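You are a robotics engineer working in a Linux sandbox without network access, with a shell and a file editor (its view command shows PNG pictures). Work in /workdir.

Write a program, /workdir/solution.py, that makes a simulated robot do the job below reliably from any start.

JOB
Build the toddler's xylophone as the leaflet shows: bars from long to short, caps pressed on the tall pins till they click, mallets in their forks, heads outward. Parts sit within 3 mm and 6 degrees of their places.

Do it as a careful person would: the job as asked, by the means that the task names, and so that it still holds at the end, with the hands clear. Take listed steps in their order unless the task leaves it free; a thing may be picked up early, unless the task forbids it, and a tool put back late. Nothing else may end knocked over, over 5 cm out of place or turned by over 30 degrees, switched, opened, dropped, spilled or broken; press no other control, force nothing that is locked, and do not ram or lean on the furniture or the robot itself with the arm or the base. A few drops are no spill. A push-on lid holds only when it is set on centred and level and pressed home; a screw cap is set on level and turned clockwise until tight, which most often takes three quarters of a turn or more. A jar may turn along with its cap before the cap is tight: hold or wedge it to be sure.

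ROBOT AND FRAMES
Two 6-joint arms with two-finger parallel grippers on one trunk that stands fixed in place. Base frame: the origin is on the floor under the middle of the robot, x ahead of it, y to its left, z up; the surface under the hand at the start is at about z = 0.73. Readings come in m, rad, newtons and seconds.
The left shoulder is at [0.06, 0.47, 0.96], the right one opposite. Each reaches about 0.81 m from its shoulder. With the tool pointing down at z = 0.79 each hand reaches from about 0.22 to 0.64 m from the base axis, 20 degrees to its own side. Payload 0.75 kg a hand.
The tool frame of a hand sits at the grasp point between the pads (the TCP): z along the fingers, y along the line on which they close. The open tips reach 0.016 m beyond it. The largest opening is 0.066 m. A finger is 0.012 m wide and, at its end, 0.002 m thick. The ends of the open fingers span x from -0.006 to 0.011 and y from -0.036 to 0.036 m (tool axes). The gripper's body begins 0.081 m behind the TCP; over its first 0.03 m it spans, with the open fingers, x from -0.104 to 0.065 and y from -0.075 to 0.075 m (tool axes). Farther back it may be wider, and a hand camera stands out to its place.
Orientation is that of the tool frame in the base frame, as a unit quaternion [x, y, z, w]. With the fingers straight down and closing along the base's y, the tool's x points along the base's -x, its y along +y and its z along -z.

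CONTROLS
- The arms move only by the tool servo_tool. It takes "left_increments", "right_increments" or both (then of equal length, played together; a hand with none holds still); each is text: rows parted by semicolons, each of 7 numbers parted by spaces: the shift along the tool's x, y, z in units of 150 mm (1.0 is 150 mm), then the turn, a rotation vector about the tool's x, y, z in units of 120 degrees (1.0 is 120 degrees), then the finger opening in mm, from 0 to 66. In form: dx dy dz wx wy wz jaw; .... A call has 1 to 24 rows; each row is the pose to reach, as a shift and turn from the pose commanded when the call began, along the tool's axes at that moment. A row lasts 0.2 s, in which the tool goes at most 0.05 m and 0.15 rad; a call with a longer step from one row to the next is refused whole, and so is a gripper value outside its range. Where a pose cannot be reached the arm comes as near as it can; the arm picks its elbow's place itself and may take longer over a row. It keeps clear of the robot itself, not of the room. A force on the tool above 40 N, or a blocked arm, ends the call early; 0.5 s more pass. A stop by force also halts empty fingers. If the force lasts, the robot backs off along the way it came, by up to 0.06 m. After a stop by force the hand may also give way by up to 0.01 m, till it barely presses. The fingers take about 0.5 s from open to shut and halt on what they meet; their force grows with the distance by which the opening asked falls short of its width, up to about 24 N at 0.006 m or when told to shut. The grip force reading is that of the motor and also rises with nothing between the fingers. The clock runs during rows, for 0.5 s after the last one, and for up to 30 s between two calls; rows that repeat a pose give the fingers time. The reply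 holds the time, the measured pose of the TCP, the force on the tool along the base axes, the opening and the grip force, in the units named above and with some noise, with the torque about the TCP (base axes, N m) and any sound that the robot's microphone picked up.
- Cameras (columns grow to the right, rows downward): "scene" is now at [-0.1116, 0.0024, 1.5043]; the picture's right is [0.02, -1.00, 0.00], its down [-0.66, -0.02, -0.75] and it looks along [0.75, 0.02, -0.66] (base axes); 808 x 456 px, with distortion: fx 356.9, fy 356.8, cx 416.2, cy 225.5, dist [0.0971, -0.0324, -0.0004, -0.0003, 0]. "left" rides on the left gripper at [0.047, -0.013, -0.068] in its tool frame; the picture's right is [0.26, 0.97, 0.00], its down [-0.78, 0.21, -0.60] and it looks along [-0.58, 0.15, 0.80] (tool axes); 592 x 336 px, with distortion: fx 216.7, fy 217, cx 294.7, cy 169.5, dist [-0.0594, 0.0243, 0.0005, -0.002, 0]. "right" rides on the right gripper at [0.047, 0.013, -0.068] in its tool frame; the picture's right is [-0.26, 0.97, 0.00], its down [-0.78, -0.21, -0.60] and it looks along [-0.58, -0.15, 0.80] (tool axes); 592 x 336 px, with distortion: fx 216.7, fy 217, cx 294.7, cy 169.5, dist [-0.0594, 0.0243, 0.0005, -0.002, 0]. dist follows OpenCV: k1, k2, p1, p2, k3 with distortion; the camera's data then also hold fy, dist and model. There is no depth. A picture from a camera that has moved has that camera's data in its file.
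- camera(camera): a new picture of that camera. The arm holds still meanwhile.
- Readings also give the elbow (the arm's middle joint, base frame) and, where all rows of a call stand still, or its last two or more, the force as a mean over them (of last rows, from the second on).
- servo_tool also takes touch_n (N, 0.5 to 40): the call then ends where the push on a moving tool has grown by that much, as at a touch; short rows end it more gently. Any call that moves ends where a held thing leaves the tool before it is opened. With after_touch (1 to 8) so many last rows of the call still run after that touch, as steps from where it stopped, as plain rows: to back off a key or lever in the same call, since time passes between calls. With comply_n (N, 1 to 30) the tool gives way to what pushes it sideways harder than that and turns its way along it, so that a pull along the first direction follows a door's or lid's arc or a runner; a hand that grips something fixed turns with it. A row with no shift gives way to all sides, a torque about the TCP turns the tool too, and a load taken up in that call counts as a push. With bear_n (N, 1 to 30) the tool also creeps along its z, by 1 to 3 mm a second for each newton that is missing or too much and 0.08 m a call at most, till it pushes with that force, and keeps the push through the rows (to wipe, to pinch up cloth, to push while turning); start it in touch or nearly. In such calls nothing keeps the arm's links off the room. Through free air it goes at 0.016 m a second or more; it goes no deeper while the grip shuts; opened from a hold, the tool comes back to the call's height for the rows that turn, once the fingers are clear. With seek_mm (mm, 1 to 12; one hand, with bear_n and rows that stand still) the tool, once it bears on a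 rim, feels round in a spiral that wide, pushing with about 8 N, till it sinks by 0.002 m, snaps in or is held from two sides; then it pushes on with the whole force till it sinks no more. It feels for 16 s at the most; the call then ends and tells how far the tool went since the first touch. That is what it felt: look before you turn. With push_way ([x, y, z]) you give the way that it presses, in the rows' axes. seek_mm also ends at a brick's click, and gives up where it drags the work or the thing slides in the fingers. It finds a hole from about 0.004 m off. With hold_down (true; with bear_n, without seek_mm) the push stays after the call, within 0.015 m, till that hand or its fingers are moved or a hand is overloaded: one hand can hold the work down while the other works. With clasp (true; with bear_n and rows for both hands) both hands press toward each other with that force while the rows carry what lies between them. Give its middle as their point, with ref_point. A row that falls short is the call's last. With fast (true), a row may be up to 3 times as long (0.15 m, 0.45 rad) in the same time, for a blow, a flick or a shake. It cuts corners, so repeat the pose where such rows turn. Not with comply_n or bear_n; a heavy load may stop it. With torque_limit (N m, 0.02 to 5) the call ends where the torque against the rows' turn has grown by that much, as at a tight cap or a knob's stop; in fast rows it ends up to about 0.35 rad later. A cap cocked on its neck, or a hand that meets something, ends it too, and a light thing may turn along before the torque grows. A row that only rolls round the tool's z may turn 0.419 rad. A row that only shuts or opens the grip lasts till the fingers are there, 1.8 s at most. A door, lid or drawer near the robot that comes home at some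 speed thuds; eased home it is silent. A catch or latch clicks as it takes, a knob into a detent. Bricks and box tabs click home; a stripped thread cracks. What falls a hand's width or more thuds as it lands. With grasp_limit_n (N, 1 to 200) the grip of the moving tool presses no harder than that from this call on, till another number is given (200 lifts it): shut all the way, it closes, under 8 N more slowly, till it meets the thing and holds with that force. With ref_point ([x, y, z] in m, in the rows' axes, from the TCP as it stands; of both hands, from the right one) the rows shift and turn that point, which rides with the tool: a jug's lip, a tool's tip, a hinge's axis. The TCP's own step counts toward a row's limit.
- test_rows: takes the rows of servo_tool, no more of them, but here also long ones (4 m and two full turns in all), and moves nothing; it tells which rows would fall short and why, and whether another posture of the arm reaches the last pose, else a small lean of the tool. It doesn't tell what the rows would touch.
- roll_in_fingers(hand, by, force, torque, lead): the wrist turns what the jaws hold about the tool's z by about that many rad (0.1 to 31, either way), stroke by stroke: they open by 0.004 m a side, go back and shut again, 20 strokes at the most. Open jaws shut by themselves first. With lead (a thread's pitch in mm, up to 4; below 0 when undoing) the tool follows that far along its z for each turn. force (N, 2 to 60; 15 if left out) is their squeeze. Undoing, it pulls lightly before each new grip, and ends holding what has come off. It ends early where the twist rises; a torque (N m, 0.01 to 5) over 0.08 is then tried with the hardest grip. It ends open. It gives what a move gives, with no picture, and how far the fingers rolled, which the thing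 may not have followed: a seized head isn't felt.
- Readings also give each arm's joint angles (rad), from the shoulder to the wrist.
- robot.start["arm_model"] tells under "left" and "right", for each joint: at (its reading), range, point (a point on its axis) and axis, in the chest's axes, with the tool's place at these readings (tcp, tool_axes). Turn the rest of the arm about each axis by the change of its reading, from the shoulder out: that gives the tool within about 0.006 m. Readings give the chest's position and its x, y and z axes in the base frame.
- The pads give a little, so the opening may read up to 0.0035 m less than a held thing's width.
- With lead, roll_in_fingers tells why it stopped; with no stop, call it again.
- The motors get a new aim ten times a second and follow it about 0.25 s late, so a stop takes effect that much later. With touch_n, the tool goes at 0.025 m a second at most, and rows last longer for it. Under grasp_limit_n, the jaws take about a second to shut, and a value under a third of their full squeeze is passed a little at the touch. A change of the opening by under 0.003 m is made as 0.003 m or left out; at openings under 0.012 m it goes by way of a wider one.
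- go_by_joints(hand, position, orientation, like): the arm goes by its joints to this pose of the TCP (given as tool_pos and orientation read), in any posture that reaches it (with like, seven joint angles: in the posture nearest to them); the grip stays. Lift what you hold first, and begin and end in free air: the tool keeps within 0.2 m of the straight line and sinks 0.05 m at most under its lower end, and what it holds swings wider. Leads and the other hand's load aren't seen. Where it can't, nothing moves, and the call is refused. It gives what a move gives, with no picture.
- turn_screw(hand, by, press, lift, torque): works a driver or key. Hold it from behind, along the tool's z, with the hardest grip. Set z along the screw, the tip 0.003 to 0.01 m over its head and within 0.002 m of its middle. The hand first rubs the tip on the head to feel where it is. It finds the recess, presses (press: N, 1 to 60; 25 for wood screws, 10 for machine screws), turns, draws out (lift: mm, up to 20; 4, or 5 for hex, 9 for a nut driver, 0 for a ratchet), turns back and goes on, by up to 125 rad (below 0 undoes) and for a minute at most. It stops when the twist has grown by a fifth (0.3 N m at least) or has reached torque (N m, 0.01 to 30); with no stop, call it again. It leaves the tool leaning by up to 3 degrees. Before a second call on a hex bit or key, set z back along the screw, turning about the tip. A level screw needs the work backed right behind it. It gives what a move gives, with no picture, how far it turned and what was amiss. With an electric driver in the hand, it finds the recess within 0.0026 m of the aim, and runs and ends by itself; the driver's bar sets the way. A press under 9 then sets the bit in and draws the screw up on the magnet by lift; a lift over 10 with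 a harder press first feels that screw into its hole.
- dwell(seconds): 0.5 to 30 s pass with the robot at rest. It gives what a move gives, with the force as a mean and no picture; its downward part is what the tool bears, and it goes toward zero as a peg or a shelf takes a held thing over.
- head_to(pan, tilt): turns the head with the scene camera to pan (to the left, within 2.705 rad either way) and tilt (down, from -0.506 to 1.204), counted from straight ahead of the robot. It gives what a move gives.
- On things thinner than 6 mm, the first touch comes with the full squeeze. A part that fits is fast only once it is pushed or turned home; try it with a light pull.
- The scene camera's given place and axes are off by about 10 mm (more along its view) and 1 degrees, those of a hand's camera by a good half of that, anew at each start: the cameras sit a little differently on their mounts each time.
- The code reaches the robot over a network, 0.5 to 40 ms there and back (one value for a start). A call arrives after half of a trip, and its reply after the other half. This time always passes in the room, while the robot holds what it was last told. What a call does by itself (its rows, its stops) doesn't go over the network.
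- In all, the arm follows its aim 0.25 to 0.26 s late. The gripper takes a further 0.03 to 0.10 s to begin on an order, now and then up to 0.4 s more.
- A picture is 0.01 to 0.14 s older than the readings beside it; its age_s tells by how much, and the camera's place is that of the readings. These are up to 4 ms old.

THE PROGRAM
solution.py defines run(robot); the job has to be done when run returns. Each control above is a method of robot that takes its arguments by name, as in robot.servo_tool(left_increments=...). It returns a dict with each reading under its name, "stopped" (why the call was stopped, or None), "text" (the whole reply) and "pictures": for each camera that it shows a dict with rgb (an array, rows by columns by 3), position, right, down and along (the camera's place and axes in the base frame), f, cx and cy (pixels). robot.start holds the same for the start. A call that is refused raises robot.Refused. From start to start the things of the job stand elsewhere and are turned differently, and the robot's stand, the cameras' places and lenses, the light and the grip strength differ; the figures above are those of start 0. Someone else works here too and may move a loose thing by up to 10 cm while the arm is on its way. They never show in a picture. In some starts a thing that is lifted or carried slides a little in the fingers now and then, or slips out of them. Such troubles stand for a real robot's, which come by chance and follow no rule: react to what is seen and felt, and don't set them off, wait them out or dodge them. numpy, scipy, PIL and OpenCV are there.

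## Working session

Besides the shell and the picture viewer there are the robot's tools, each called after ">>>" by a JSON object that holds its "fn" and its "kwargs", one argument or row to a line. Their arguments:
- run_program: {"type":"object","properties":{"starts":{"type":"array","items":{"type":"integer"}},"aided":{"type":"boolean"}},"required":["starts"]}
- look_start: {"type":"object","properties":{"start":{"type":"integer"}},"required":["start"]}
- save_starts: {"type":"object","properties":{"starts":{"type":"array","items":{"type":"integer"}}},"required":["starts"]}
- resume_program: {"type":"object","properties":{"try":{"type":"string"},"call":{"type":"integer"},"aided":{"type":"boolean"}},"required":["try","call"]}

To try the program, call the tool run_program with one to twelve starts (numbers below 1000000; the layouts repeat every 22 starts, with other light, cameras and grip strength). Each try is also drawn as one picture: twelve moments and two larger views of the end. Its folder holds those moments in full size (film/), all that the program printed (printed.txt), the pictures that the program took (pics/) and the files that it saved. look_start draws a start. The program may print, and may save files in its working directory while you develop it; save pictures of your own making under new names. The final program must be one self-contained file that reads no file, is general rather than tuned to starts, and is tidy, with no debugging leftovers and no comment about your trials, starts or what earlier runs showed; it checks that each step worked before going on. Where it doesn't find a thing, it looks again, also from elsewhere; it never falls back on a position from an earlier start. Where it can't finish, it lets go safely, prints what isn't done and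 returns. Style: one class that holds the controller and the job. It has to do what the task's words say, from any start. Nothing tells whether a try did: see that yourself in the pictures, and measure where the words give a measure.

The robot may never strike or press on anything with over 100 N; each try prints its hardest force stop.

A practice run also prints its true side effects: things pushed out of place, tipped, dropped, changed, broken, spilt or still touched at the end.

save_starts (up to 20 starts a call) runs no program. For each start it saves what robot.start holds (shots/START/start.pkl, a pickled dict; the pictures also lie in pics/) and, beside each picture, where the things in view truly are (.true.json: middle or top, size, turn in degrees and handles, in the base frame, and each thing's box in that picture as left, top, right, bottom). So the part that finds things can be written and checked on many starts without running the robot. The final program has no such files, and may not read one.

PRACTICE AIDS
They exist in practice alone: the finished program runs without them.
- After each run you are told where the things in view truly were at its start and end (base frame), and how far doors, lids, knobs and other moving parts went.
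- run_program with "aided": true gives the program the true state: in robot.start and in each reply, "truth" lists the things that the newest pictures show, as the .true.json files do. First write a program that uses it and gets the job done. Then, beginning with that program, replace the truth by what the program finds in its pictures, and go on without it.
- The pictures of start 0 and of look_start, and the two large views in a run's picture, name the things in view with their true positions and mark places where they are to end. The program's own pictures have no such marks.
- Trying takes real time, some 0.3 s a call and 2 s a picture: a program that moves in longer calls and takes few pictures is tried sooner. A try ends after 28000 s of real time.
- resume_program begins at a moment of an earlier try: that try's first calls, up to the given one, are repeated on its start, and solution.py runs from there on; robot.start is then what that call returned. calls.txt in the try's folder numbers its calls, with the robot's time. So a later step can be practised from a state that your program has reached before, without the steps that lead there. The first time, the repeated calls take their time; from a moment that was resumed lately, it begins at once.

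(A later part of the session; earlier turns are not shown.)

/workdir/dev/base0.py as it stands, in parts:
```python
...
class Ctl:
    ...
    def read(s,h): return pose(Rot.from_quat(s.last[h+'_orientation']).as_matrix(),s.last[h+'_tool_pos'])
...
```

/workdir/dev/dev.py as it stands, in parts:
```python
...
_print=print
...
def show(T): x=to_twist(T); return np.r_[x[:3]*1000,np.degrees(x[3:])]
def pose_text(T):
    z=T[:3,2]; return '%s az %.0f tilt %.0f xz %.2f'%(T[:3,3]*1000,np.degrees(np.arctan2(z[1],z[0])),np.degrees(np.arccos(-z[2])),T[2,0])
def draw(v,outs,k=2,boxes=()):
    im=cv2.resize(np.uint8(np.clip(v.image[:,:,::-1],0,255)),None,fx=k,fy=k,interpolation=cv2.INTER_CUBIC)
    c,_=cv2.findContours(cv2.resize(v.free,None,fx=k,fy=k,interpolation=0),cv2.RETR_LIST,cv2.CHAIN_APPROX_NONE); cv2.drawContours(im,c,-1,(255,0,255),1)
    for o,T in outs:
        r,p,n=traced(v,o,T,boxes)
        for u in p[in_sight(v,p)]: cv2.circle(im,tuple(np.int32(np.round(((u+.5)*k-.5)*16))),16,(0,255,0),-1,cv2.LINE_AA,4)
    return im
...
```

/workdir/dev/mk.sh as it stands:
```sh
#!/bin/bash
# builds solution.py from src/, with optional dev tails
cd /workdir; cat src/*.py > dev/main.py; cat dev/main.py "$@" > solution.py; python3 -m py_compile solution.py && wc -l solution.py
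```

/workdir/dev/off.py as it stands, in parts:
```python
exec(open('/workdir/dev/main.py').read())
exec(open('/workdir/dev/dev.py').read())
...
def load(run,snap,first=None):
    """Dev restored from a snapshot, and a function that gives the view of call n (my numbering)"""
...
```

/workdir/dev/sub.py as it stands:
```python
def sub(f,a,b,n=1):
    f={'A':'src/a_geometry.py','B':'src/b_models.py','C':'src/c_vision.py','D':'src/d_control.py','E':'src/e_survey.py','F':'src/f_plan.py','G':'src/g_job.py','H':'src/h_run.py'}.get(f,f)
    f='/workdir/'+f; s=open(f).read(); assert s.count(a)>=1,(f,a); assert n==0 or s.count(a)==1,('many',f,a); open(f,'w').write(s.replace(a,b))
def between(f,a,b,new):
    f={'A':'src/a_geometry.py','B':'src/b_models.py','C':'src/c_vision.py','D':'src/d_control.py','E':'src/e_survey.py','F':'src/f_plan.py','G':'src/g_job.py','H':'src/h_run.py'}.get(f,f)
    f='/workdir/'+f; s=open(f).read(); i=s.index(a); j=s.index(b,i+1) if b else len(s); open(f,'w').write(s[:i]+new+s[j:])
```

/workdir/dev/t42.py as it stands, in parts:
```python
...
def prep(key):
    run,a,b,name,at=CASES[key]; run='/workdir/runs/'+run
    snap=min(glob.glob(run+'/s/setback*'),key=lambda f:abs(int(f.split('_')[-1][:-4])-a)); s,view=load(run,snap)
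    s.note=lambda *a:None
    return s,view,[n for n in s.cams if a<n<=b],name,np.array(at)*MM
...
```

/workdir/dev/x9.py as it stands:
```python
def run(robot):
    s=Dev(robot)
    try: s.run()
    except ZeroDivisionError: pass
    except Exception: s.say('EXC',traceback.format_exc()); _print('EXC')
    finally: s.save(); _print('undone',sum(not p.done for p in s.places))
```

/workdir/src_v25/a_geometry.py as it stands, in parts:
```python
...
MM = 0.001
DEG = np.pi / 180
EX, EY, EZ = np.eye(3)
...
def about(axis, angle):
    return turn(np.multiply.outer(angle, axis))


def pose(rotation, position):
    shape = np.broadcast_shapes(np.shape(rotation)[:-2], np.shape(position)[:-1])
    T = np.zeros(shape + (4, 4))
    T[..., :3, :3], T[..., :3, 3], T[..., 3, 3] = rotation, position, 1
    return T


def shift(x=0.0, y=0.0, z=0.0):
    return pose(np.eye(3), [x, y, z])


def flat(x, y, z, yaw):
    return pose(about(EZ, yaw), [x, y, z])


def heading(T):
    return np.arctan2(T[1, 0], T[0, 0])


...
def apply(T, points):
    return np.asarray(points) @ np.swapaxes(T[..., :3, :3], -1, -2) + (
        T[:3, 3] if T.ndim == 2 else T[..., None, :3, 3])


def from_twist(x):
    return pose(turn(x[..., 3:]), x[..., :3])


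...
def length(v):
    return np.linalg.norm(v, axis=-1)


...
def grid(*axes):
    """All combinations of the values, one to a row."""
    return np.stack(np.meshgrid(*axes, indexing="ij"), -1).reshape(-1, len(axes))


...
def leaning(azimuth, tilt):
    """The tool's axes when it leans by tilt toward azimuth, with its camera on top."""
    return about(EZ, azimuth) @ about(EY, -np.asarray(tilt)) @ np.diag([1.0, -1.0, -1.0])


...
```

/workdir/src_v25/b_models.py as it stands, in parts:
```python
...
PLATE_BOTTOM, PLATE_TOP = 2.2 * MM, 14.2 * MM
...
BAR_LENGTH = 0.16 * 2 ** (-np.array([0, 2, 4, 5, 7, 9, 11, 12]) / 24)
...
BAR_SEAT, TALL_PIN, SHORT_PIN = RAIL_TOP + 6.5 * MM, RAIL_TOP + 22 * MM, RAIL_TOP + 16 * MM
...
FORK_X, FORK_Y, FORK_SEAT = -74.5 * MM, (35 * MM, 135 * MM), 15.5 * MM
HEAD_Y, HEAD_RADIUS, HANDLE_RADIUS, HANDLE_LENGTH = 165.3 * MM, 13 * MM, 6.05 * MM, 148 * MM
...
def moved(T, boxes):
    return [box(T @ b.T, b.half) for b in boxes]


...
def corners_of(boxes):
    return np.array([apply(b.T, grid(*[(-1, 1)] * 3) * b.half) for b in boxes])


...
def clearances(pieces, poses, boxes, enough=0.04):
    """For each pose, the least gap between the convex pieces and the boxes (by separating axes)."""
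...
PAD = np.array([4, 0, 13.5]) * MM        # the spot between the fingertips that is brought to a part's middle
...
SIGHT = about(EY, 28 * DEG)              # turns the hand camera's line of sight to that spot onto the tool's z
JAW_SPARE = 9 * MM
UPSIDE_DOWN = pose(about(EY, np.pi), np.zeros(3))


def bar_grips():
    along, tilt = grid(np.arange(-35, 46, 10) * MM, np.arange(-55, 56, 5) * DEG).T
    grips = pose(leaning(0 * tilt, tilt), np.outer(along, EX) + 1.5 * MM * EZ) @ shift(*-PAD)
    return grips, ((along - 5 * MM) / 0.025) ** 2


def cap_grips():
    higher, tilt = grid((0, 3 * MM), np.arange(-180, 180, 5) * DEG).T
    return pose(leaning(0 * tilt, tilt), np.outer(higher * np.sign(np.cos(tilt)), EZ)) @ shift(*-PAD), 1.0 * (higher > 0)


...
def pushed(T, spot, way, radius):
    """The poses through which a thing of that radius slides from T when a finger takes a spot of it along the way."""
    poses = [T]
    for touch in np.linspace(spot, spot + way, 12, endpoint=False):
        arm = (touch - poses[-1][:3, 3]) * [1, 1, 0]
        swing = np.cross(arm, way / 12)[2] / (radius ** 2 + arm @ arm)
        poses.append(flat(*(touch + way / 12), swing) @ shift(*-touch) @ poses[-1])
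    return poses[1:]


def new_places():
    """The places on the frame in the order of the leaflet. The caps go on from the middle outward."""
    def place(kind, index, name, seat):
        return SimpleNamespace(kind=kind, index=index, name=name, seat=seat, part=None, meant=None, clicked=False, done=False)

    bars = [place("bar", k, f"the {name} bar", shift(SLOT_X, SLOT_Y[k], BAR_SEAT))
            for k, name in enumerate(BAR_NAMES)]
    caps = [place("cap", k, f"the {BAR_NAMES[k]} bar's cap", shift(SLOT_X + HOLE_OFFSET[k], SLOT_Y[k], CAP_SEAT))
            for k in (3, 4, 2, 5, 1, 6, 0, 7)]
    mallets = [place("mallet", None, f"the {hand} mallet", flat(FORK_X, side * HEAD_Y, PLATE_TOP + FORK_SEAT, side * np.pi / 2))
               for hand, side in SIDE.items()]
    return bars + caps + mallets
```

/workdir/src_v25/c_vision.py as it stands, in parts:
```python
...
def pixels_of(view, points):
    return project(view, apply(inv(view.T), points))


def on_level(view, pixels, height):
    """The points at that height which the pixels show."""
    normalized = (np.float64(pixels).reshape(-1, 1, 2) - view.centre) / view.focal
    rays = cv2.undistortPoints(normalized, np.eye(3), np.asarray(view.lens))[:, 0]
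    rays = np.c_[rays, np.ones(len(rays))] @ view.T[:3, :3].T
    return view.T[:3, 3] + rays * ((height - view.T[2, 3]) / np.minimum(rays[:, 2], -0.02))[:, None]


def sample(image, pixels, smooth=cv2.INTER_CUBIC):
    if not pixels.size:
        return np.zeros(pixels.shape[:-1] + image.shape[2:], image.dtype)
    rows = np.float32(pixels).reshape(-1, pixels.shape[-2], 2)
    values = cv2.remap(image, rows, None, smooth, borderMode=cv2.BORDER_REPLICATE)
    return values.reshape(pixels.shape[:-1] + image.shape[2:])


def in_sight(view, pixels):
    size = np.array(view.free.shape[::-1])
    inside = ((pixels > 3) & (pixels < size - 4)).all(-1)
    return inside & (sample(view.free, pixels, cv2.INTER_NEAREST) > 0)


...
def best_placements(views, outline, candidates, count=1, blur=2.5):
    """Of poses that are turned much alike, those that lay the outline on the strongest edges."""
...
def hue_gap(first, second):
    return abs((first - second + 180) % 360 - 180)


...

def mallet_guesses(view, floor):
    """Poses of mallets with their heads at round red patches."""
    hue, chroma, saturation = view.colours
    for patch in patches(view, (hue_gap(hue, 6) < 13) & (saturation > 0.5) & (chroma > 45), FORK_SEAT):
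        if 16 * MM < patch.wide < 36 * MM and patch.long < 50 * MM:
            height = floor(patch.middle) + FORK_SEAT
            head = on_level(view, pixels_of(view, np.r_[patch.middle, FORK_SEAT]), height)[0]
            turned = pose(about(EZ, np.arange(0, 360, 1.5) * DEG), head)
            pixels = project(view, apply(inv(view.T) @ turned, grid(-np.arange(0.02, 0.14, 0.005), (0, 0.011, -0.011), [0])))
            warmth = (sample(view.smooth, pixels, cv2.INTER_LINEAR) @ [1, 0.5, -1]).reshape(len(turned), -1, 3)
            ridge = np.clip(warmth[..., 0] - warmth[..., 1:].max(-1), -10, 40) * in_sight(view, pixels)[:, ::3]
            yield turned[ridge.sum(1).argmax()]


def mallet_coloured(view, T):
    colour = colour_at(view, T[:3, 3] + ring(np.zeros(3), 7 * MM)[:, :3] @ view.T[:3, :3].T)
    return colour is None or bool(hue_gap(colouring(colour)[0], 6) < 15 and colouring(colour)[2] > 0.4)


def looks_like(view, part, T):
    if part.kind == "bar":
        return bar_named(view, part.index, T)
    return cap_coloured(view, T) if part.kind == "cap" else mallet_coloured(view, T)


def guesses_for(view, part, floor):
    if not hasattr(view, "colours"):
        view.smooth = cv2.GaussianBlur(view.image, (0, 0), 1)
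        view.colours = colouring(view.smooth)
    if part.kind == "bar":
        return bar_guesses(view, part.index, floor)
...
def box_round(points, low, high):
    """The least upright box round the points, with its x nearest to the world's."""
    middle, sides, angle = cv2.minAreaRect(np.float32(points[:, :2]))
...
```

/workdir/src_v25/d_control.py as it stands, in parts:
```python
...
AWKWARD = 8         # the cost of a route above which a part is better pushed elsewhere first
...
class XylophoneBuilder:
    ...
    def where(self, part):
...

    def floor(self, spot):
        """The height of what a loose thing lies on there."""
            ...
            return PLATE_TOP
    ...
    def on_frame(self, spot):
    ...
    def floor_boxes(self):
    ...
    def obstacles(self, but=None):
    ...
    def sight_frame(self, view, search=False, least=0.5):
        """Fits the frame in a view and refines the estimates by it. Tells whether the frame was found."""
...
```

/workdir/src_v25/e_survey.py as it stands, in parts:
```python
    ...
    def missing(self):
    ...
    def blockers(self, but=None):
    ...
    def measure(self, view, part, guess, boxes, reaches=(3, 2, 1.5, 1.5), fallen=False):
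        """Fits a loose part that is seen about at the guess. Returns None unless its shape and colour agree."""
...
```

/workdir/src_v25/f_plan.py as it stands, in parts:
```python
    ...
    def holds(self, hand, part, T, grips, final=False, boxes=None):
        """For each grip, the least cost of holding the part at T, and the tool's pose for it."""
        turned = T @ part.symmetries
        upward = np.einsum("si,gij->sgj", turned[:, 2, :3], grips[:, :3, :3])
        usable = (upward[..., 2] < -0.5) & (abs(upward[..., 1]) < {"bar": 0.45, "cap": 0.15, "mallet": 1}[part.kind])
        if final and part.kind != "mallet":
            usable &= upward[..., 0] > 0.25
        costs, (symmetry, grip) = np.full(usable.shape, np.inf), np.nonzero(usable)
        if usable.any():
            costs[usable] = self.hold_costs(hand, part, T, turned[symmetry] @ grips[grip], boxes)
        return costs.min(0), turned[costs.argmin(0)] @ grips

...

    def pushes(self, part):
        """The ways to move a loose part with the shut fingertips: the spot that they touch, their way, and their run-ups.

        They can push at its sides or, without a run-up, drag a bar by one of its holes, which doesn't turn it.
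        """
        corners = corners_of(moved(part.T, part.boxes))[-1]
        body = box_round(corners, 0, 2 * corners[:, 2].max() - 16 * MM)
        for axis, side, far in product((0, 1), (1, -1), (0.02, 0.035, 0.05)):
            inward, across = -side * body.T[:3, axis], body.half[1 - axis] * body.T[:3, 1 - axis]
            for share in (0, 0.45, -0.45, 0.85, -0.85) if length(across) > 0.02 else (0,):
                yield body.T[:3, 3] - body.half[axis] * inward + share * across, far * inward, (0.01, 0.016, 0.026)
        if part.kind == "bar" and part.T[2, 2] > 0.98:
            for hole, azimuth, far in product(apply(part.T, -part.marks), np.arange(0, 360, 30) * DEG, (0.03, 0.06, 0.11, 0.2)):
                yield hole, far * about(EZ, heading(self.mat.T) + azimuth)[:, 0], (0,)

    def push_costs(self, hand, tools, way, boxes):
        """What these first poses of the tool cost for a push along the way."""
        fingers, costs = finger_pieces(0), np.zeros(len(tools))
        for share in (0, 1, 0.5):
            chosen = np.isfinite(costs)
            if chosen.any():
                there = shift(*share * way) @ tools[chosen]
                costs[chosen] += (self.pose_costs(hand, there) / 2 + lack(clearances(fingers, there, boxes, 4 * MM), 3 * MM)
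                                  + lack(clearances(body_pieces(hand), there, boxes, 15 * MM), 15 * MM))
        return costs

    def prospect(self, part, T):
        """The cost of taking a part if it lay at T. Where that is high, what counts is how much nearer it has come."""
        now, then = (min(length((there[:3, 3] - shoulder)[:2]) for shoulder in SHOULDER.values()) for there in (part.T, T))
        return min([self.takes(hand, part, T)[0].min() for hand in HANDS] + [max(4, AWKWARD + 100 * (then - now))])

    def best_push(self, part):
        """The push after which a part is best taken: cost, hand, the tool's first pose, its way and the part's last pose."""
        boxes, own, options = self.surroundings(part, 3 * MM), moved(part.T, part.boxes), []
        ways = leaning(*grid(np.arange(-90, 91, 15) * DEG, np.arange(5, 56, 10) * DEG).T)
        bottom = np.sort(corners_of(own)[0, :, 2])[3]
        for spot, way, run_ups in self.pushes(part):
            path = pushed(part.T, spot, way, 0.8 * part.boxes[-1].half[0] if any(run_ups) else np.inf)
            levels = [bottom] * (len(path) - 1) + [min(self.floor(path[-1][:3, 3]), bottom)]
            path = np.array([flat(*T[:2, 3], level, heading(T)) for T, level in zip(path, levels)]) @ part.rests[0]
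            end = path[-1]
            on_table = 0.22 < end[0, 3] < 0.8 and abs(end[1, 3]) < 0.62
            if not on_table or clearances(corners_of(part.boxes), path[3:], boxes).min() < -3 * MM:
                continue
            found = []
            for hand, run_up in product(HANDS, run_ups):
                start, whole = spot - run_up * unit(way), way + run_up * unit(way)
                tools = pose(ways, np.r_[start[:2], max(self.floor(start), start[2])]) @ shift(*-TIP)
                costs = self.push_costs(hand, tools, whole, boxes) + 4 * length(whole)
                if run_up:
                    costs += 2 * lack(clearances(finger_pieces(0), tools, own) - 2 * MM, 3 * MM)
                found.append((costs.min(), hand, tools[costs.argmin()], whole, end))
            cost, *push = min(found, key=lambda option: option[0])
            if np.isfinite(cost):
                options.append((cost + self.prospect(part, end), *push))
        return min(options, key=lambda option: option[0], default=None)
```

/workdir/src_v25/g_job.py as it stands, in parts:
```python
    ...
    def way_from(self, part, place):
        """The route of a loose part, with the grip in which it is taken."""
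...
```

```bash
cd /workdir; cat > /tmp/e1.py <<'EOF'
import sys; sys.path.insert(0,'/workdir/dev')
from sub import *
between('B','def bar_grips():','def cap_grips','''def bar_grips(index):
    """Grips near the middle, and at the very ends for a bar that lies close beside another."""
    ends = np.outer((1, -1), BAR_LENGTH[index] / 2 - np.array([6, 16]) * MM).ravel()
    along, tilt = grid(np.r_[np.arange(-35, 46, 10) * MM, ends[abs(ends) > BAR_BALANCE]], np.arange(-55, 56, 5) * DEG).T
    grips = pose(leaning(0 * tilt, tilt), np.outer(along, EX) + 1.5 * MM * EZ) @ shift(*-PAD)
    return grips, np.minimum(((along - 5 * MM) / 0.025) ** 2, 4)


''')
sub('B','bar_grips()\n','bar_grips(index)\n')
sub('B','JAW_SPARE = 9 * MM\n','JAW_SPARE = 9 * MM\nBAR_BALANCE = 49 * MM                    # a bar that is held farther from its middle isn\'t put on its pins\n')
sub('F','''            usable &= upward[..., 0] > 0.25
''','''            usable &= (upward[..., 0] > 0.25) & (abs(apply(grips, [PAD])[:, 0, 0]) < BAR_BALANCE)
''')
between('B','    poses = [T]\n','def new_places','''    poses, count = [T], max(10, int(length(way) / (4 * MM)))
    for touch in np.linspace(spot, spot + way, count, endpoint=False):
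        arm = (touch - poses[-1][:3, 3]) * [1, 1, 0]
        swing = np.cross(arm, way / count)[2] / (radius ** 2 + arm @ arm)
        poses.append(flat(*(touch + way / count), swing) @ shift(*-touch) @ poses[-1])
    return poses[2:]


''')
between('F','    def pushes(self','    def push_costs','''    def pushes(self, part):
        """The ways to move a loose part with the shut fingertips: the spot that they touch, their way, and their run-ups.

        They can push at its sides or a mallet's head or, without a run-up, drag a bar by a hole, which doesn't turn it.
        """
        corners = corners_of(moved(part.T, part.boxes))[-1]
        body = box_round(corners, 0, 2 * corners[:, 2].max() - 16 * MM)
        all_round = about(EZ, heading(self.mat.T) + np.arange(0, 360, 30) * DEG)[:, :, 0]
        for axis, side, far in product((0, 1), (1, -1), (0.02, 0.035, 0.05)):
            inward, across = -side * body.T[:3, axis], body.half[1 - axis] * body.T[:3, 1 - axis]
            for share in (0, 0.45, -0.45, 0.85, -0.85) if length(across) > 0.02 else (0,):
                yield body.T[:3, 3] - body.half[axis] * inward + share * across, far * inward, (0.01, 0.016, 0.026)
        if part.kind == "mallet":
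            for inward, far in product(all_round, (0.025, 0.035)):
                yield part.T[:3, 3] + 8 * MM * EZ - HEAD_RADIUS * inward, far * inward, (0.005, 0.01, 0.016)
        if part.kind == "bar" and part.T[2, 2] > 0.98:
            for hole, way, far in product(apply(part.T, -part.marks), all_round, (0.03, 0.06, 0.11, 0.2)):
                yield hole, far * way, (0,)

    def pushed_to(self, part, spot, way, turning, boxes):
        """Where a push leaves a loose part. None if it would meet one of the boxes or leave the table."""
        pieces, bottom = corners_of(part.boxes), np.sort(corners_of(moved(part.T, part.boxes))[0, :, 2])[3]
        path = pushed(part.T, spot, way, 0.8 * part.boxes[-1].half[0] if turning else np.inf)
        path = np.array([flat(*T[:2, 3], bottom, heading(T)) for T in path]) @ part.rests[0]
        x, y = path[-1, :2, 3]
        if not (0.22 < x < 0.8 and abs(y) < 0.62) or clearances(pieces, path, boxes, MM).min() < -3 * MM:
            return None
        fall = pose(np.eye(3), np.outer(np.linspace(0, min(self.floor((x, y)) - bottom, 0), 12), EZ)) @ path[-1]
        gaps = clearances(pieces, fall, boxes, MM)
        return fall[np.cumprod(gaps > min(gaps[0], 0) - MM).sum() - 1]

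''')
between('F','        bottom = np.sort(corners_of(own)','            found = []\n','''        farthest = 0.036 if self.on_frame(part.T[:3, 3]) else np.inf
        for spot, way, run_ups in self.pushes(part):
            end = self.pushed_to(part, spot, way, any(run_ups), boxes) if length(way) < farthest else None
            if end is None:
                continue
''')
EOF
python3 /tmp/e1.py; dev/mk.sh dev/dev.py dev/x9.py
cat > dev/t43.py <<'EOF'
exec(open('/workdir/dev/off.py').read())
def case(run,snap,name,T=None):
    s,view=load('runs/'+run,'runs/%s/s/%s.pkl'%(run,snap)); s.note=lambda*a:None; s.mishaps=[]
    place=[p for p in s.places if not p.done][0]
    part=[p for p in s.parts if p.name==name and p.seat is None][0]
    if T is not None: part.T=T
    elif name=='mallet': part=min([p for p in s.parts if p.name==name and p.T is not None],key=lambda p:length(p.T[:3,3]-[.618,-.208,.013]))
    for k in range(4):
        t=time.time(); r,g=s.way_from(part,place); _print(run,show(part.T),'route',r and ('%.1f'%r.cost,r.hand,r.final,apply(g,PAD)*1000),'%.1fs'%(time.time()-t))
        if r and r.cost<AWKWARD+3*k: break
        t=time.time(); p=s.best_push(part); _print('   push',p and ('%.1f'%p[0],p[1],pose_text(p[2]),p[3]*1000,show(p[4])),'%.1fs'%(time.time()-t))
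        if not p: break
        part.T=p[4]
tw=lambda *x:from_twist(np.r_[np.array(x[:3])*MM,np.radians(x[3:])])
if __name__=='__main__':
    case('025_start55','setback_112','orange bar',tw(534.5,142.9,39.5,0.1,-0.2,2.9))
    case('025_start62','setback_103','orange bar')
    case('025_start64','setback_101','orange bar',tw(546.3,90.8,39.8,-2.8,-0.2,0.5))
    f=sorted(glob.glob('runs/025_start56/s/setback*'),key=lambda f:int(f.split('_')[-1][:-4])); f=[x for x in f if int(x.split('_')[-1][:-4])>815][0]
    case('025_start56',f.split('/')[-1][:-4],'mallet')
EOF
python3 dev/t43.py
```

```text
2124 solution.py
025_start55 [534.5 142.9  39.5   0.1  -0.2   2.9] route ('12.5', 'left', False, array([-69.9,   1.9,   1.5])) 0.3s
   push ('5.0', 'left', '[484.  138.4  58. ] az 15 tilt 35 xz 0.57', array([-30.,   0.,   0.]), array([504.5, 142.9,  39.8,   0. ,   0. ,   2.9])) 2.3s
025_start55 [504.5 142.9  39.8   0.    0.    2.9] route ('6.3', 'left', False, array([-59.5,   0. ,   1.5])) 0.4s
025_start62 [537.4  94.5  39.3   0.2   4.6 178.8] route ('12.1', 'left', False, array([69.8, -2.3,  1.6])) 0.3s
   push ('3.6', 'left', '[630.   94.8  50.6] az -15 tilt 35 xz 0.57', array([-61. ,   1.3,  -0. ]), array([502.4,  95.2,  40. ,   0. ,   0. , 178.8])) 2.3s
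025_start62 [502.4  95.2  40.    0.    0.  178.8] route ('4.6', 'left', False, array([45. ,  0. ,  1.5])) 0.4s
025_start64 [546.3  90.8  39.8  -2.8  -0.2   0.5] route ('12.1', 'left', False, array([-69.8,   2.3,   1.6])) 0.3s
   push ('3.9', 'left', '[639.   94.1  51.2] az -15 tilt 35 xz 0.57', array([-61. ,  -0.5,  -0. ]), array([511.3,  90.5,  40.6,   0. ,   0. ,   0.5])) 2.3s
025_start64 [511.3  90.5  40.6   0.    0.    0.5] route ('4.6', 'left', False, array([-45. ,   0. ,   1.5])) 0.5s
025_start56 [ 620.3 -209.8   11.7    0.     0.   -90.2] route None 0.5s
   push ('3.5', 'right', '[ 599.9 -218.7   32.8] az 75 tilt 35 xz 0.57', array([40.,  0.,  0.]), array([ 655.3, -209.8,   13. ,   -2.1,   -2.1,  -90.2])) 1.0s
025_start56 [ 655.3 -209.8   13.    -2.1   -2.1  -90.2] route ('2.1', 'right', True, array([-2.2,  1.1, -3.1])) 0.4s
```

```bash
cd /workdir; cat dev/sheet.py; cat > dev/t44.py <<'EOF'
exec(open('/workdir/dev/t42.py').read().split("if __name__")[0])
ims=[]
for key in sys.argv[2:]:
    s,view,ns,name,at=prep(key); k=0
    for n in ns[:40]:
        v=view(n); s.correction[v.hand]=np.eye(4); v=view(n); s.sight_frame(v,least=.7)
        px=pixels_of(v,at[None])
        if in_sight(v,px)[0] and length(at-v.T[:3,3])<.33 and k<int(sys.argv[1]):
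            k+=1; im=np.uint8(np.clip(v.image[:,:,::-1],0,255)).copy(); cv2.putText(im,'%s %d'%(key,n),(5,20),0,.6,(255,255,255),2); cv2.circle(im,tuple(np.int32(px[0])),30,(255,0,255),1); ims.append(im)
while len(ims)%3: ims.append(0*ims[0])
cv2.imwrite('v/a.png',np.vstack([np.hstack(ims[i:i+3]) for i in range(0,len(ims),3)]))
EOF
python3 dev/t44.py 3 m60 m61 m54
```

```text
import sys,cv2,numpy as np
def sheet(files,cols,scale,out='/workdir/v/a.png',crop=None):
    ims=[]
    for f in files:
        im=cv2.imread(f) if isinstance(f,str) else f
        if crop: im=im[crop[1]:crop[3],crop[0]:crop[2]]
        im=cv2.resize(im,None,fx=scale,fy=scale,interpolation=cv2.INTER_CUBIC if scale>=1 else cv2.INTER_AREA)
        if isinstance(f,str): cv2.putText(im,f.split('/')[-1][:-4],(4,14),0,0.45,(0,255,255),1)
        ims.append(im)
    h=max(i.shape[0] for i in ims);w=max(i.shape[1] for i in ims)
    S=np.zeros((h*((len(ims)+cols-1)//cols),w*cols,3),np.uint8)
    for k,im in enumerate(ims): S[k//cols*h:k//cols*h+im.shape[0],k%cols*w:k%cols*w+im.shape[1]]=im
    cv2.imwrite(out,S)
if __name__=='__main__': sheet(sys.argv[3:],int(sys.argv[1]),float(sys.argv[2]))
```

View /workdir/v/a.png

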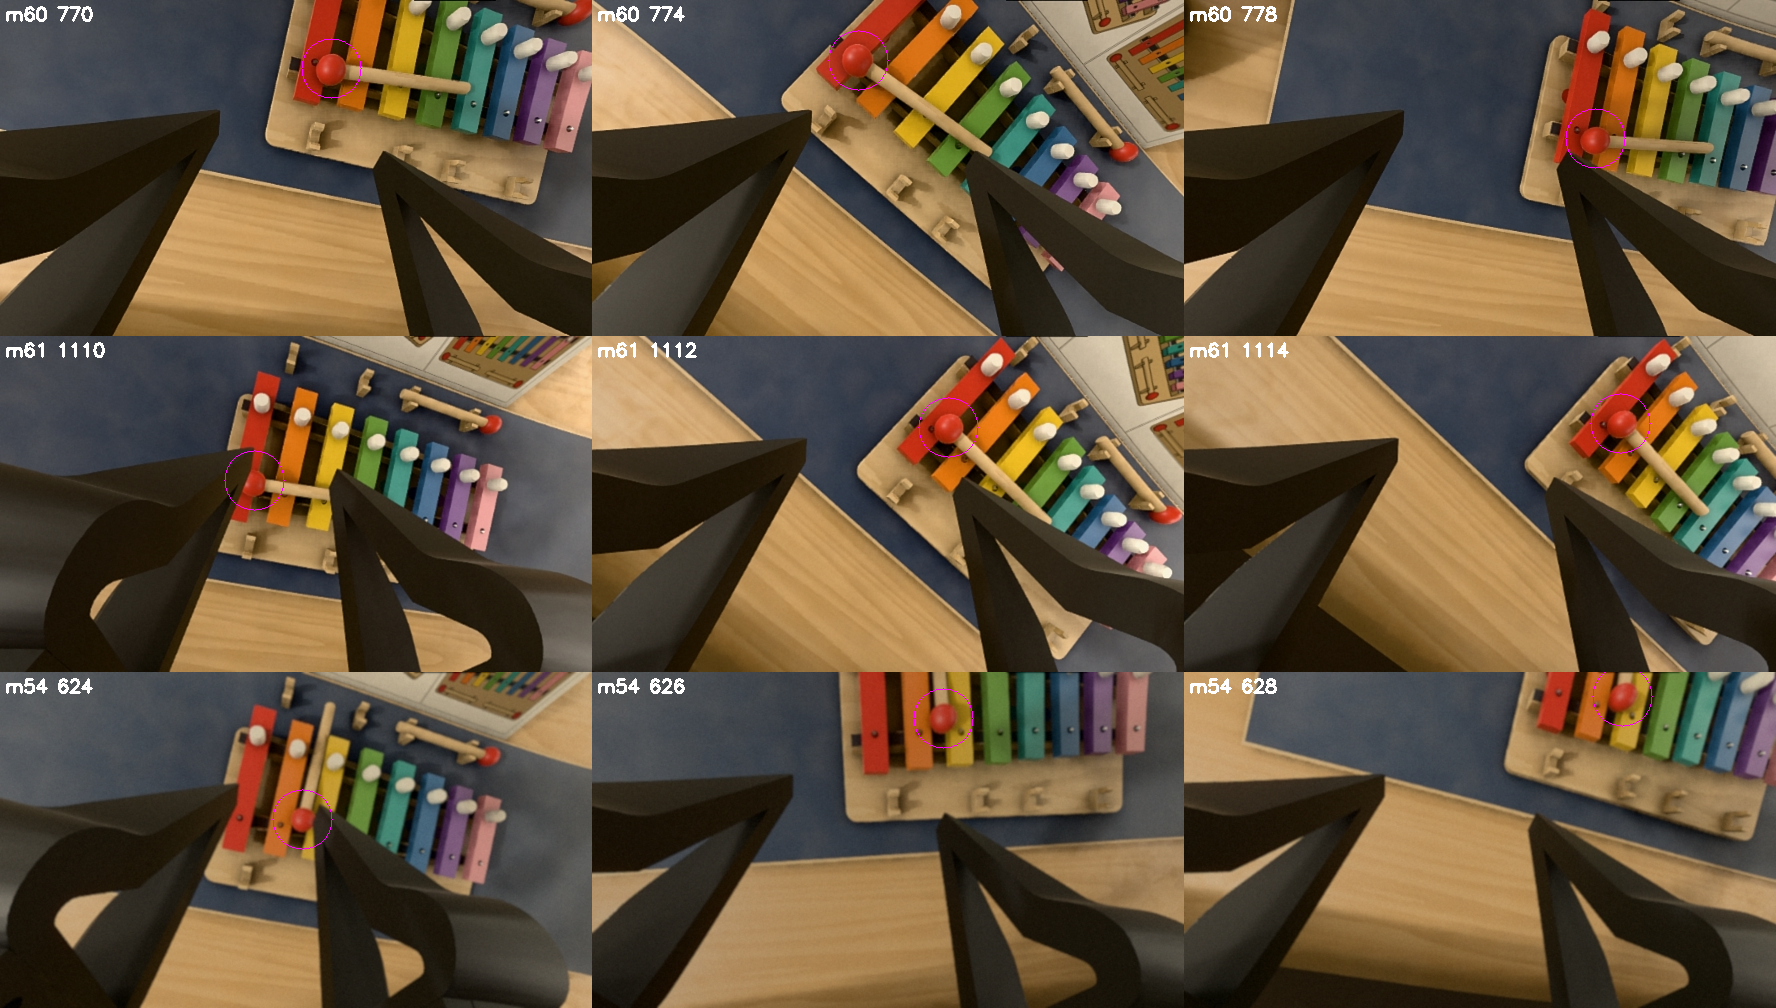

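```bash
cd /workdir; cat > /tmp/e2.py <<'EOF'
import sys; sys.path.insert(0,'/workdir/dev')
from sub import *
between('C','def mallet_guesses(','def mallet_coloured','''def mallet_guesses(view, floor):
    """Poses of mallets with their heads amid red and their handles on strips of wood, best first."""
    hue, chroma, saturation = view.colours
    red = ndimage.binary_fill_holes((hue_gap(hue, 6) < 13) & (saturation > 0.5) & (chroma > 45))
    inward = cv2.distanceTransform(np.uint8(red), cv2.DIST_L2, 5)
    pixels = np.argwhere(((inward > np.maximum(4, ndimage.maximum_filter(inward, 7) - 1.5)) * view.free)[::2, ::2])[:, ::-1] * 2
    wood = np.float32((hue_gap(hue, 34) < 14) & (saturation > 0.2) & (saturation < 0.68))
    yaws = about(EZ, np.arange(0, 360, 2) * DEG)
    strips = grid(-np.arange(0.02, 0.145, 0.008), (0, 0.01, -0.01), [0]) @ np.swapaxes(yaws, 1, 2)
    guesses = []
    for pixel in pixels:
        beneath = floor(on_level(view, pixel, FORK_SEAT)[0])
        for height in [beneath + FORK_SEAT] + [BAR_SEAT + FORK_SEAT] * (beneath == PLATE_TOP):
            head = on_level(view, pixel, height)[0]
            radius = inward[pixel[1], pixel[0]] * length(head - view.T[:3, 3]) / view.focal[0]
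            if 7 * MM < radius < 26 * MM and length((head - view.T[:3, 3])[:2]) < 1.7 * (view.T[2, 3] - height):
                spots = pixels_of(view, head + strips)
                colours = sample(view.smooth, spots, cv2.INTER_LINEAR).reshape(len(yaws), -1, 3, 3)
                contrast = np.minimum(length(colours[:, :, 1:] - colours[:, :, :1]).min(-1), 50)
                scores = (np.where(sample(wood, spots[:, ::3], cv2.INTER_LINEAR) > 0.5, contrast, -20) * in_sight(view, spots[:, ::3])).mean(1)
                guesses.append((scores.max(), pixel, pose(yaws[scores.argmax()], head)))
    taken = []
    moves = grid(np.arange(-6, 7, 1.5) * MM, np.arange(-4, 5) * MM, np.arange(-3, 4) * DEG)
    for score, pixel, T in sorted(guesses, key=lambda guess: -guess[0]):
        if score > 8 and len(taken) < 4 and all(length(pixel - other) > 25 for other in taken):
            taken.append(pixel)
            yield best_placements([view], mallet_outline, T @ pose(about(EZ, moves[:, 2]), moves * [1, 1, 0]), blur=1.3)[0]


''')
EOF
python3 /tmp/e2.py; dev/mk.sh dev/dev.py dev/x9.py; time python3 dev/t42.py m60 m61 m54 m56 m57
```

```text
2139 solution.py
m60: 5 visible, 4 good, 0.7 s/view; missed [788]; wrong [(782, [5.0, -4.0, -8.0]), (822, [-170.0, -214.0, -56.0]), (831, [-157.0, -217.0, -56.0]), (834, [-157.0, -217.0, -55.0])]
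m61: 7 visible, 1 good, 0.7 s/view; missed [1110, 1116, 1128, 1130, 1174]; wrong [(1112, [12.0, -4.0, -23.0]), (1165, [-202.0, -224.0, -51.0]), (1168, [-201.0, -224.0, -51.0])]
m54: 24 visible, 20 good, 1.4 s/view; missed [626, 628, 668]; wrong [(624, [4.0, -2.0, -24.0])]
m56: 23 visible, 19 good, 0.6 s/view; missed [817, 839, 849, 859]; wrong []
m57: 1 visible, 1 good, 1.2 s/view; missed []; wrong []
real	0m51.724s
user	1m22.603s
sys	0m3.061s
```

```bash
cd /workdir; cat > dev/t45.py <<'EOF'
exec(open('/workdir/dev/t42.py').read().split("if __name__")[0])
ims=[]; fo=fit_outline; rec=[]
def fit_outline(*a,**k):
    f=fo(*a,**k); rec.append(f); return f
for arg in sys.argv[1:]:
    key,ns=arg.split(':'); s,view,_,name,at=prep(key)
    for n in map(int,ns.split(',')):
        v=view(n); s.correction[v.hand]=np.eye(4); v=view(n); s.sight_frame(v,least=.7)
        part=[p for p in s.missing() if p.name==name][0]; outs=[]
        for T in guesses_for(v,part,s.floor):
            rec.clear(); f=s.measure(v,part,T,s.blockers(),fallen=True)
            if not rec: continue
            _print(key,n,'guess',show(T),'->',f and '%s %.2f %d m %.2f'%(show(f.T),f.share,f.count,f.merit))
            if os.environ.get('V'):
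                for r in sorted(rec,key=lambda r:-r.merit)[:int(os.environ['V'])]: _print('      ',show(r.T),'%.2f %d m %.2f'%(r.share,r.count,r.merit),'gap %.1f'%(1000*clearances(corners_of(part.boxes),r.T[None],s.floor_boxes()+s.obstacles(part))[0]),looks_like(v,part,r.T))
            outs.append((part.outline,f.T if f else max(rec,key=lambda r:r.merit).T))
        im=draw(v,outs,2,s.blockers()); c=np.int32(pixels_of(v,(outs[0][1][:3,3] if outs and os.environ.get('C') else at)[None])[0]*2); x=np.clip(c[0]-300,0,584); y=np.clip(c[1]-220,0,232)
        im=im[y:y+440,x:x+600].copy(); cv2.putText(im,'%s %d'%(key,n),(5,20),0,.6,(255,255,255),2); ims.append(im)
while len(ims)%3: ims.append(0*ims[0])
cv2.imwrite('v/a.png',np.vstack([np.hstack(ims[i:i+3]) for i in range(0,len(ims),3)]))
EOF
C=1 V=2 python3 dev/t45.py m61:1110,1112,1116,1128,1130,1165 m60:822,831 m54:624
```

```text
m61 1110 guess [511.3 103.9  29.7   0.    0.   93. ] -> None
       [511.9 105.3  29.7  -0.    0.   94.1] 1.00 19 m 0.69 gap -11.6 True
       [512.1 105.3  27.2   2.2  -2.1  94.3] 1.00 19 m 0.69 gap -11.5 True
m61 1110 guess [477.4 114.5  29.7   0.    0.   69. ] -> None
       [479.5 115.5  49.3   9.6 -15.1  65.7] 0.14 16 m 0.09 gap -13.7 True
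       [477.3 114.5  29.5   0.   -0.   68.5] 0.11 10 m 0.06 gap -11.0 True
m61 1110 guess [628.1 118.8  15.5   0.    0.  -23. ] -> None
       [638.9 119.3  -0.1  -6.4 -26.5 -26.5] 1.00 6 m 0.39 gap -63.7 True
       [627.1 114.3  13.   -0.7  -2.6 -28.3] 0.18 7 m 0.08 gap -11.6 True
m61 1112 guess [523.6 101.6  29.7   0.    0.   94. ] -> [524.1  99.9  31.8  -0.    0.   92.9] 0.76 32 m 0.68
       [514.7 102.7  47.6  -0.6   0.3  92.6] 0.92 97 m 0.85 gap -9.2 True
       [524.1  99.9  31.8  -0.    0.   92.9] 0.76 32 m 0.68 gap -9.6 True
m61 1112 guess [475.6 116.3  54.9   0.    0.   63. ] -> None
       [483.4 115.2  27.9  14.  -25.   55.8] 0.29 12 m 0.16 gap -42.3 True
       [475.1 115.5  53.    0.   -0.   63.6] 0.18 26 m 0.14 gap -3.6 True
m61 1112 guess [641.8 113.6  15.5   0.    0.  -12. ] -> None
       [610.4 113.7  47.8   1.2  16.5  -8.6] 0.32 45 m 0.32 gap -13.6 True
       [645.4 113.3  11.5  -0.1  -1.4 -11.7] 0.33 19 m 0.22 gap -16.4 True
m61 1112 guess [580.4 112.1  29.7   0.    0.  168. ] -> None
       [578.9 101.4  26.    7.4  -0.5 175.8] 0.41 28 m 0.32 gap -14.6 True
       [578.3 112.6  29.7  -0.    0.  167.8] 0.33 16 m 0.21 gap -9.2 True
m61 1116 guess [520.  111.5  29.7   0.    0.   94. ] -> None
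       [533.3 119.7   1.7 -18.8  19.1  80.4] 0.78 62 m 0.71 gap -18.1 True
       [520.4 112.6  30.8  -1.7   1.6  92.2] 0.57 26 m 0.41 gap -9.0 True
m61 1116 guess [477.1 110.5  54.9   0.    0.   71. ] -> None
       [476.5 109.   61.3  -1.6   2.2  71.2] 0.22 36 m 0.20 gap 4.2 True
       [477.4 110.3  55.8  -0.    0.1  71.3] 0.21 35 m 0.20 gap -0.8 True
m61 1116 guess [542.1 120.7  29.7   0.    0.   77. ] -> None
       [542.3 120.7  29.6   0.   -0.   76.1] 0.40 14 m 0.24 gap -9.4 True
       [542.3 120.7  29.6   0.   -0.   76.2] 0.40 14 m 0.24 gap -9.3 True
m61 1128 guess [614.2 117.7  15.5   0.    0.  -10. ] -> None
       [616.9 105.8  15.8   0.    0.  -14. ] 0.39 22 m 0.29 gap -21.8 True
       [611.9 116.7  55.7  -2.1 -22.9 -11.8] 0.29 36 m 0.27 gap -15.5 True
m61 1128 guess [500.   96.4  29.7   0.    0.   95. ] -> None
       [506.3 102.4  50.7   1.2  -1.1  95. ] 0.88 110 m 0.88 gap -5.9 True
       [498.3  95.8  30.6  -0.    0.   95.7] 0.79 22 m 0.58 gap -13.2 True
m61 1128 guess [490.  118.1  54.9   0.    0.  103. ] -> None
       [490.4 119.9  61.5  -2.4   1.9 104.3] 0.34 41 m 0.33 gap 1.1 True
       [492.1 117.9  55.1  -0.1   0.1 102. ] 0.30 36 m 0.29 gap -4.0 True
m61 1128 guess [533.5 117.   54.9   0.    0.   84. ] -> None
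       [531.  116.5  52.6   0.   -0.   84.6] 0.28 40 m 0.28 gap -4.0 True
       [524.9 112.3  29.7   0.   -0.   84.6] 0.56 9 m 0.27 gap -9.3 True
m61 1130 guess [500.   68.8  29.7   0.    0.   96. ] -> None
       [501.2  79.2  36.7  -6.    5.4  99.1] 0.81 60 m 0.79 gap -15.8 True
       [500.   68.8  29.7   0.    0.   96. ] 0.00 0 m -0.00 gap -13.8 True
m61 1130 guess [502.5 132.1  54.9   0.    0.   97. ] -> [505.4 131.5  56.2  -0.2   0.1  95.6] 0.56 92 m 0.55
       [495.5 108.5  29.   -8.6   7.1  99.8] 0.85 64 m 0.85 gap -11.8 True
       [505.4 131.5  56.2  -0.2   0.1  95.6] 0.56 92 m 0.55 gap -0.4 True
m61 1130 guess [593.3 119.9  29.7   0.    0.   89. ] -> None
       [595.8 116.4  28.   -7.1   7.8  84.5] 0.36 4 m 0.11 gap -15.8 True
       [593.3 119.9  29.7   0.    0.   89. ] 0.00 0 m 0.00 gap -14.9 True
m61 1130 guess [539.1 130.2  54.9   0.    0.   79. ] -> None
       [532.9 129.1  53.6   0.1  -0.1  82.8] 0.33 54 m 0.32 gap -3.0 True
       [534.1 140.4  63.4   0.4  -0.4  82.2] 0.32 52 m 0.32 gap 6.7 True
m61 1165 guess [ 310.5 -121.4    6.5    0.     0.    89. ] -> [ 310.2 -120.4    3.8    2.5   -2.6   88.9] 0.95 155 m 0.95
       [ 310.2 -120.4    3.8    2.5   -2.6   88.9] 0.95 155 m 0.95 gap -1.7 True
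       [ 310.2 -120.1    3.3    0.2   -0.2   89.1] 0.87 141 m 0.85 gap 0.6 True
m60 822 guess [330.2 -58.3   6.5   0.    0.  -45. ] -> [329.9 -58.6   2.4  -1.8  -4.5 -43.5] 0.59 54 m 0.58
       [329.9 -58.6   2.4  -1.8  -4.5 -43.5] 0.59 54 m 0.58 gap -6.8 True
       [328.4 -58.3  -1.4  -9.8 -26.6 -37.6] 0.56 84 m 0.56 gap -66.8 True
m60 831 guess [341.4 -59.5   6.5   0.    0.  -45. ] -> [343.1 -60.8   2.1  -1.   -2.4 -44.7] 0.93 117 m 0.92
       [343.1 -60.8   2.1  -1.   -2.4 -44.7] 0.93 117 m 0.92 gap -1.6 True
       [343.7 -61.2   1.2  -0.1  -0.2 -44.6] 0.93 117 m 0.89 gap -1.6 True
m54 624 guess [521.1  47.   29.7   0.    0.  178. ] -> [523.6  46.8  29.1   4.7  -0.1 177.5] 0.76 71 m 0.76
       [523.6  46.8  29.1   4.7  -0.1 177.5] 0.76 71 m 0.76 gap -13.9 True
       [524.6  46.   23.    2.   -0.  177.8] 0.73 69 m 0.72 gap -17.6 True
m54 624 guess [559.5 113.2  54.9   0.    0.  129. ] -> None
       [558.1 113.2  51.8   0.1  -0.  130.1] 0.23 34 m 0.20 gap -11.9 True
       [566.6 113.1  54.8  10.5  -5.  128. ] 0.18 25 m 0.14 gap -8.4 True
m54 624 guess [496.7 115.3  29.7   0.    0.   51. ] -> None
       [495.9 114.9   7.   10.9 -25.4  43.8] 0.27 3 m 0.07 gap -56.5 True
       [495.9 115.9  27.7   0.9  -2.   51. ] 0.13 12 m 0.07 gap -11.7 True
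```

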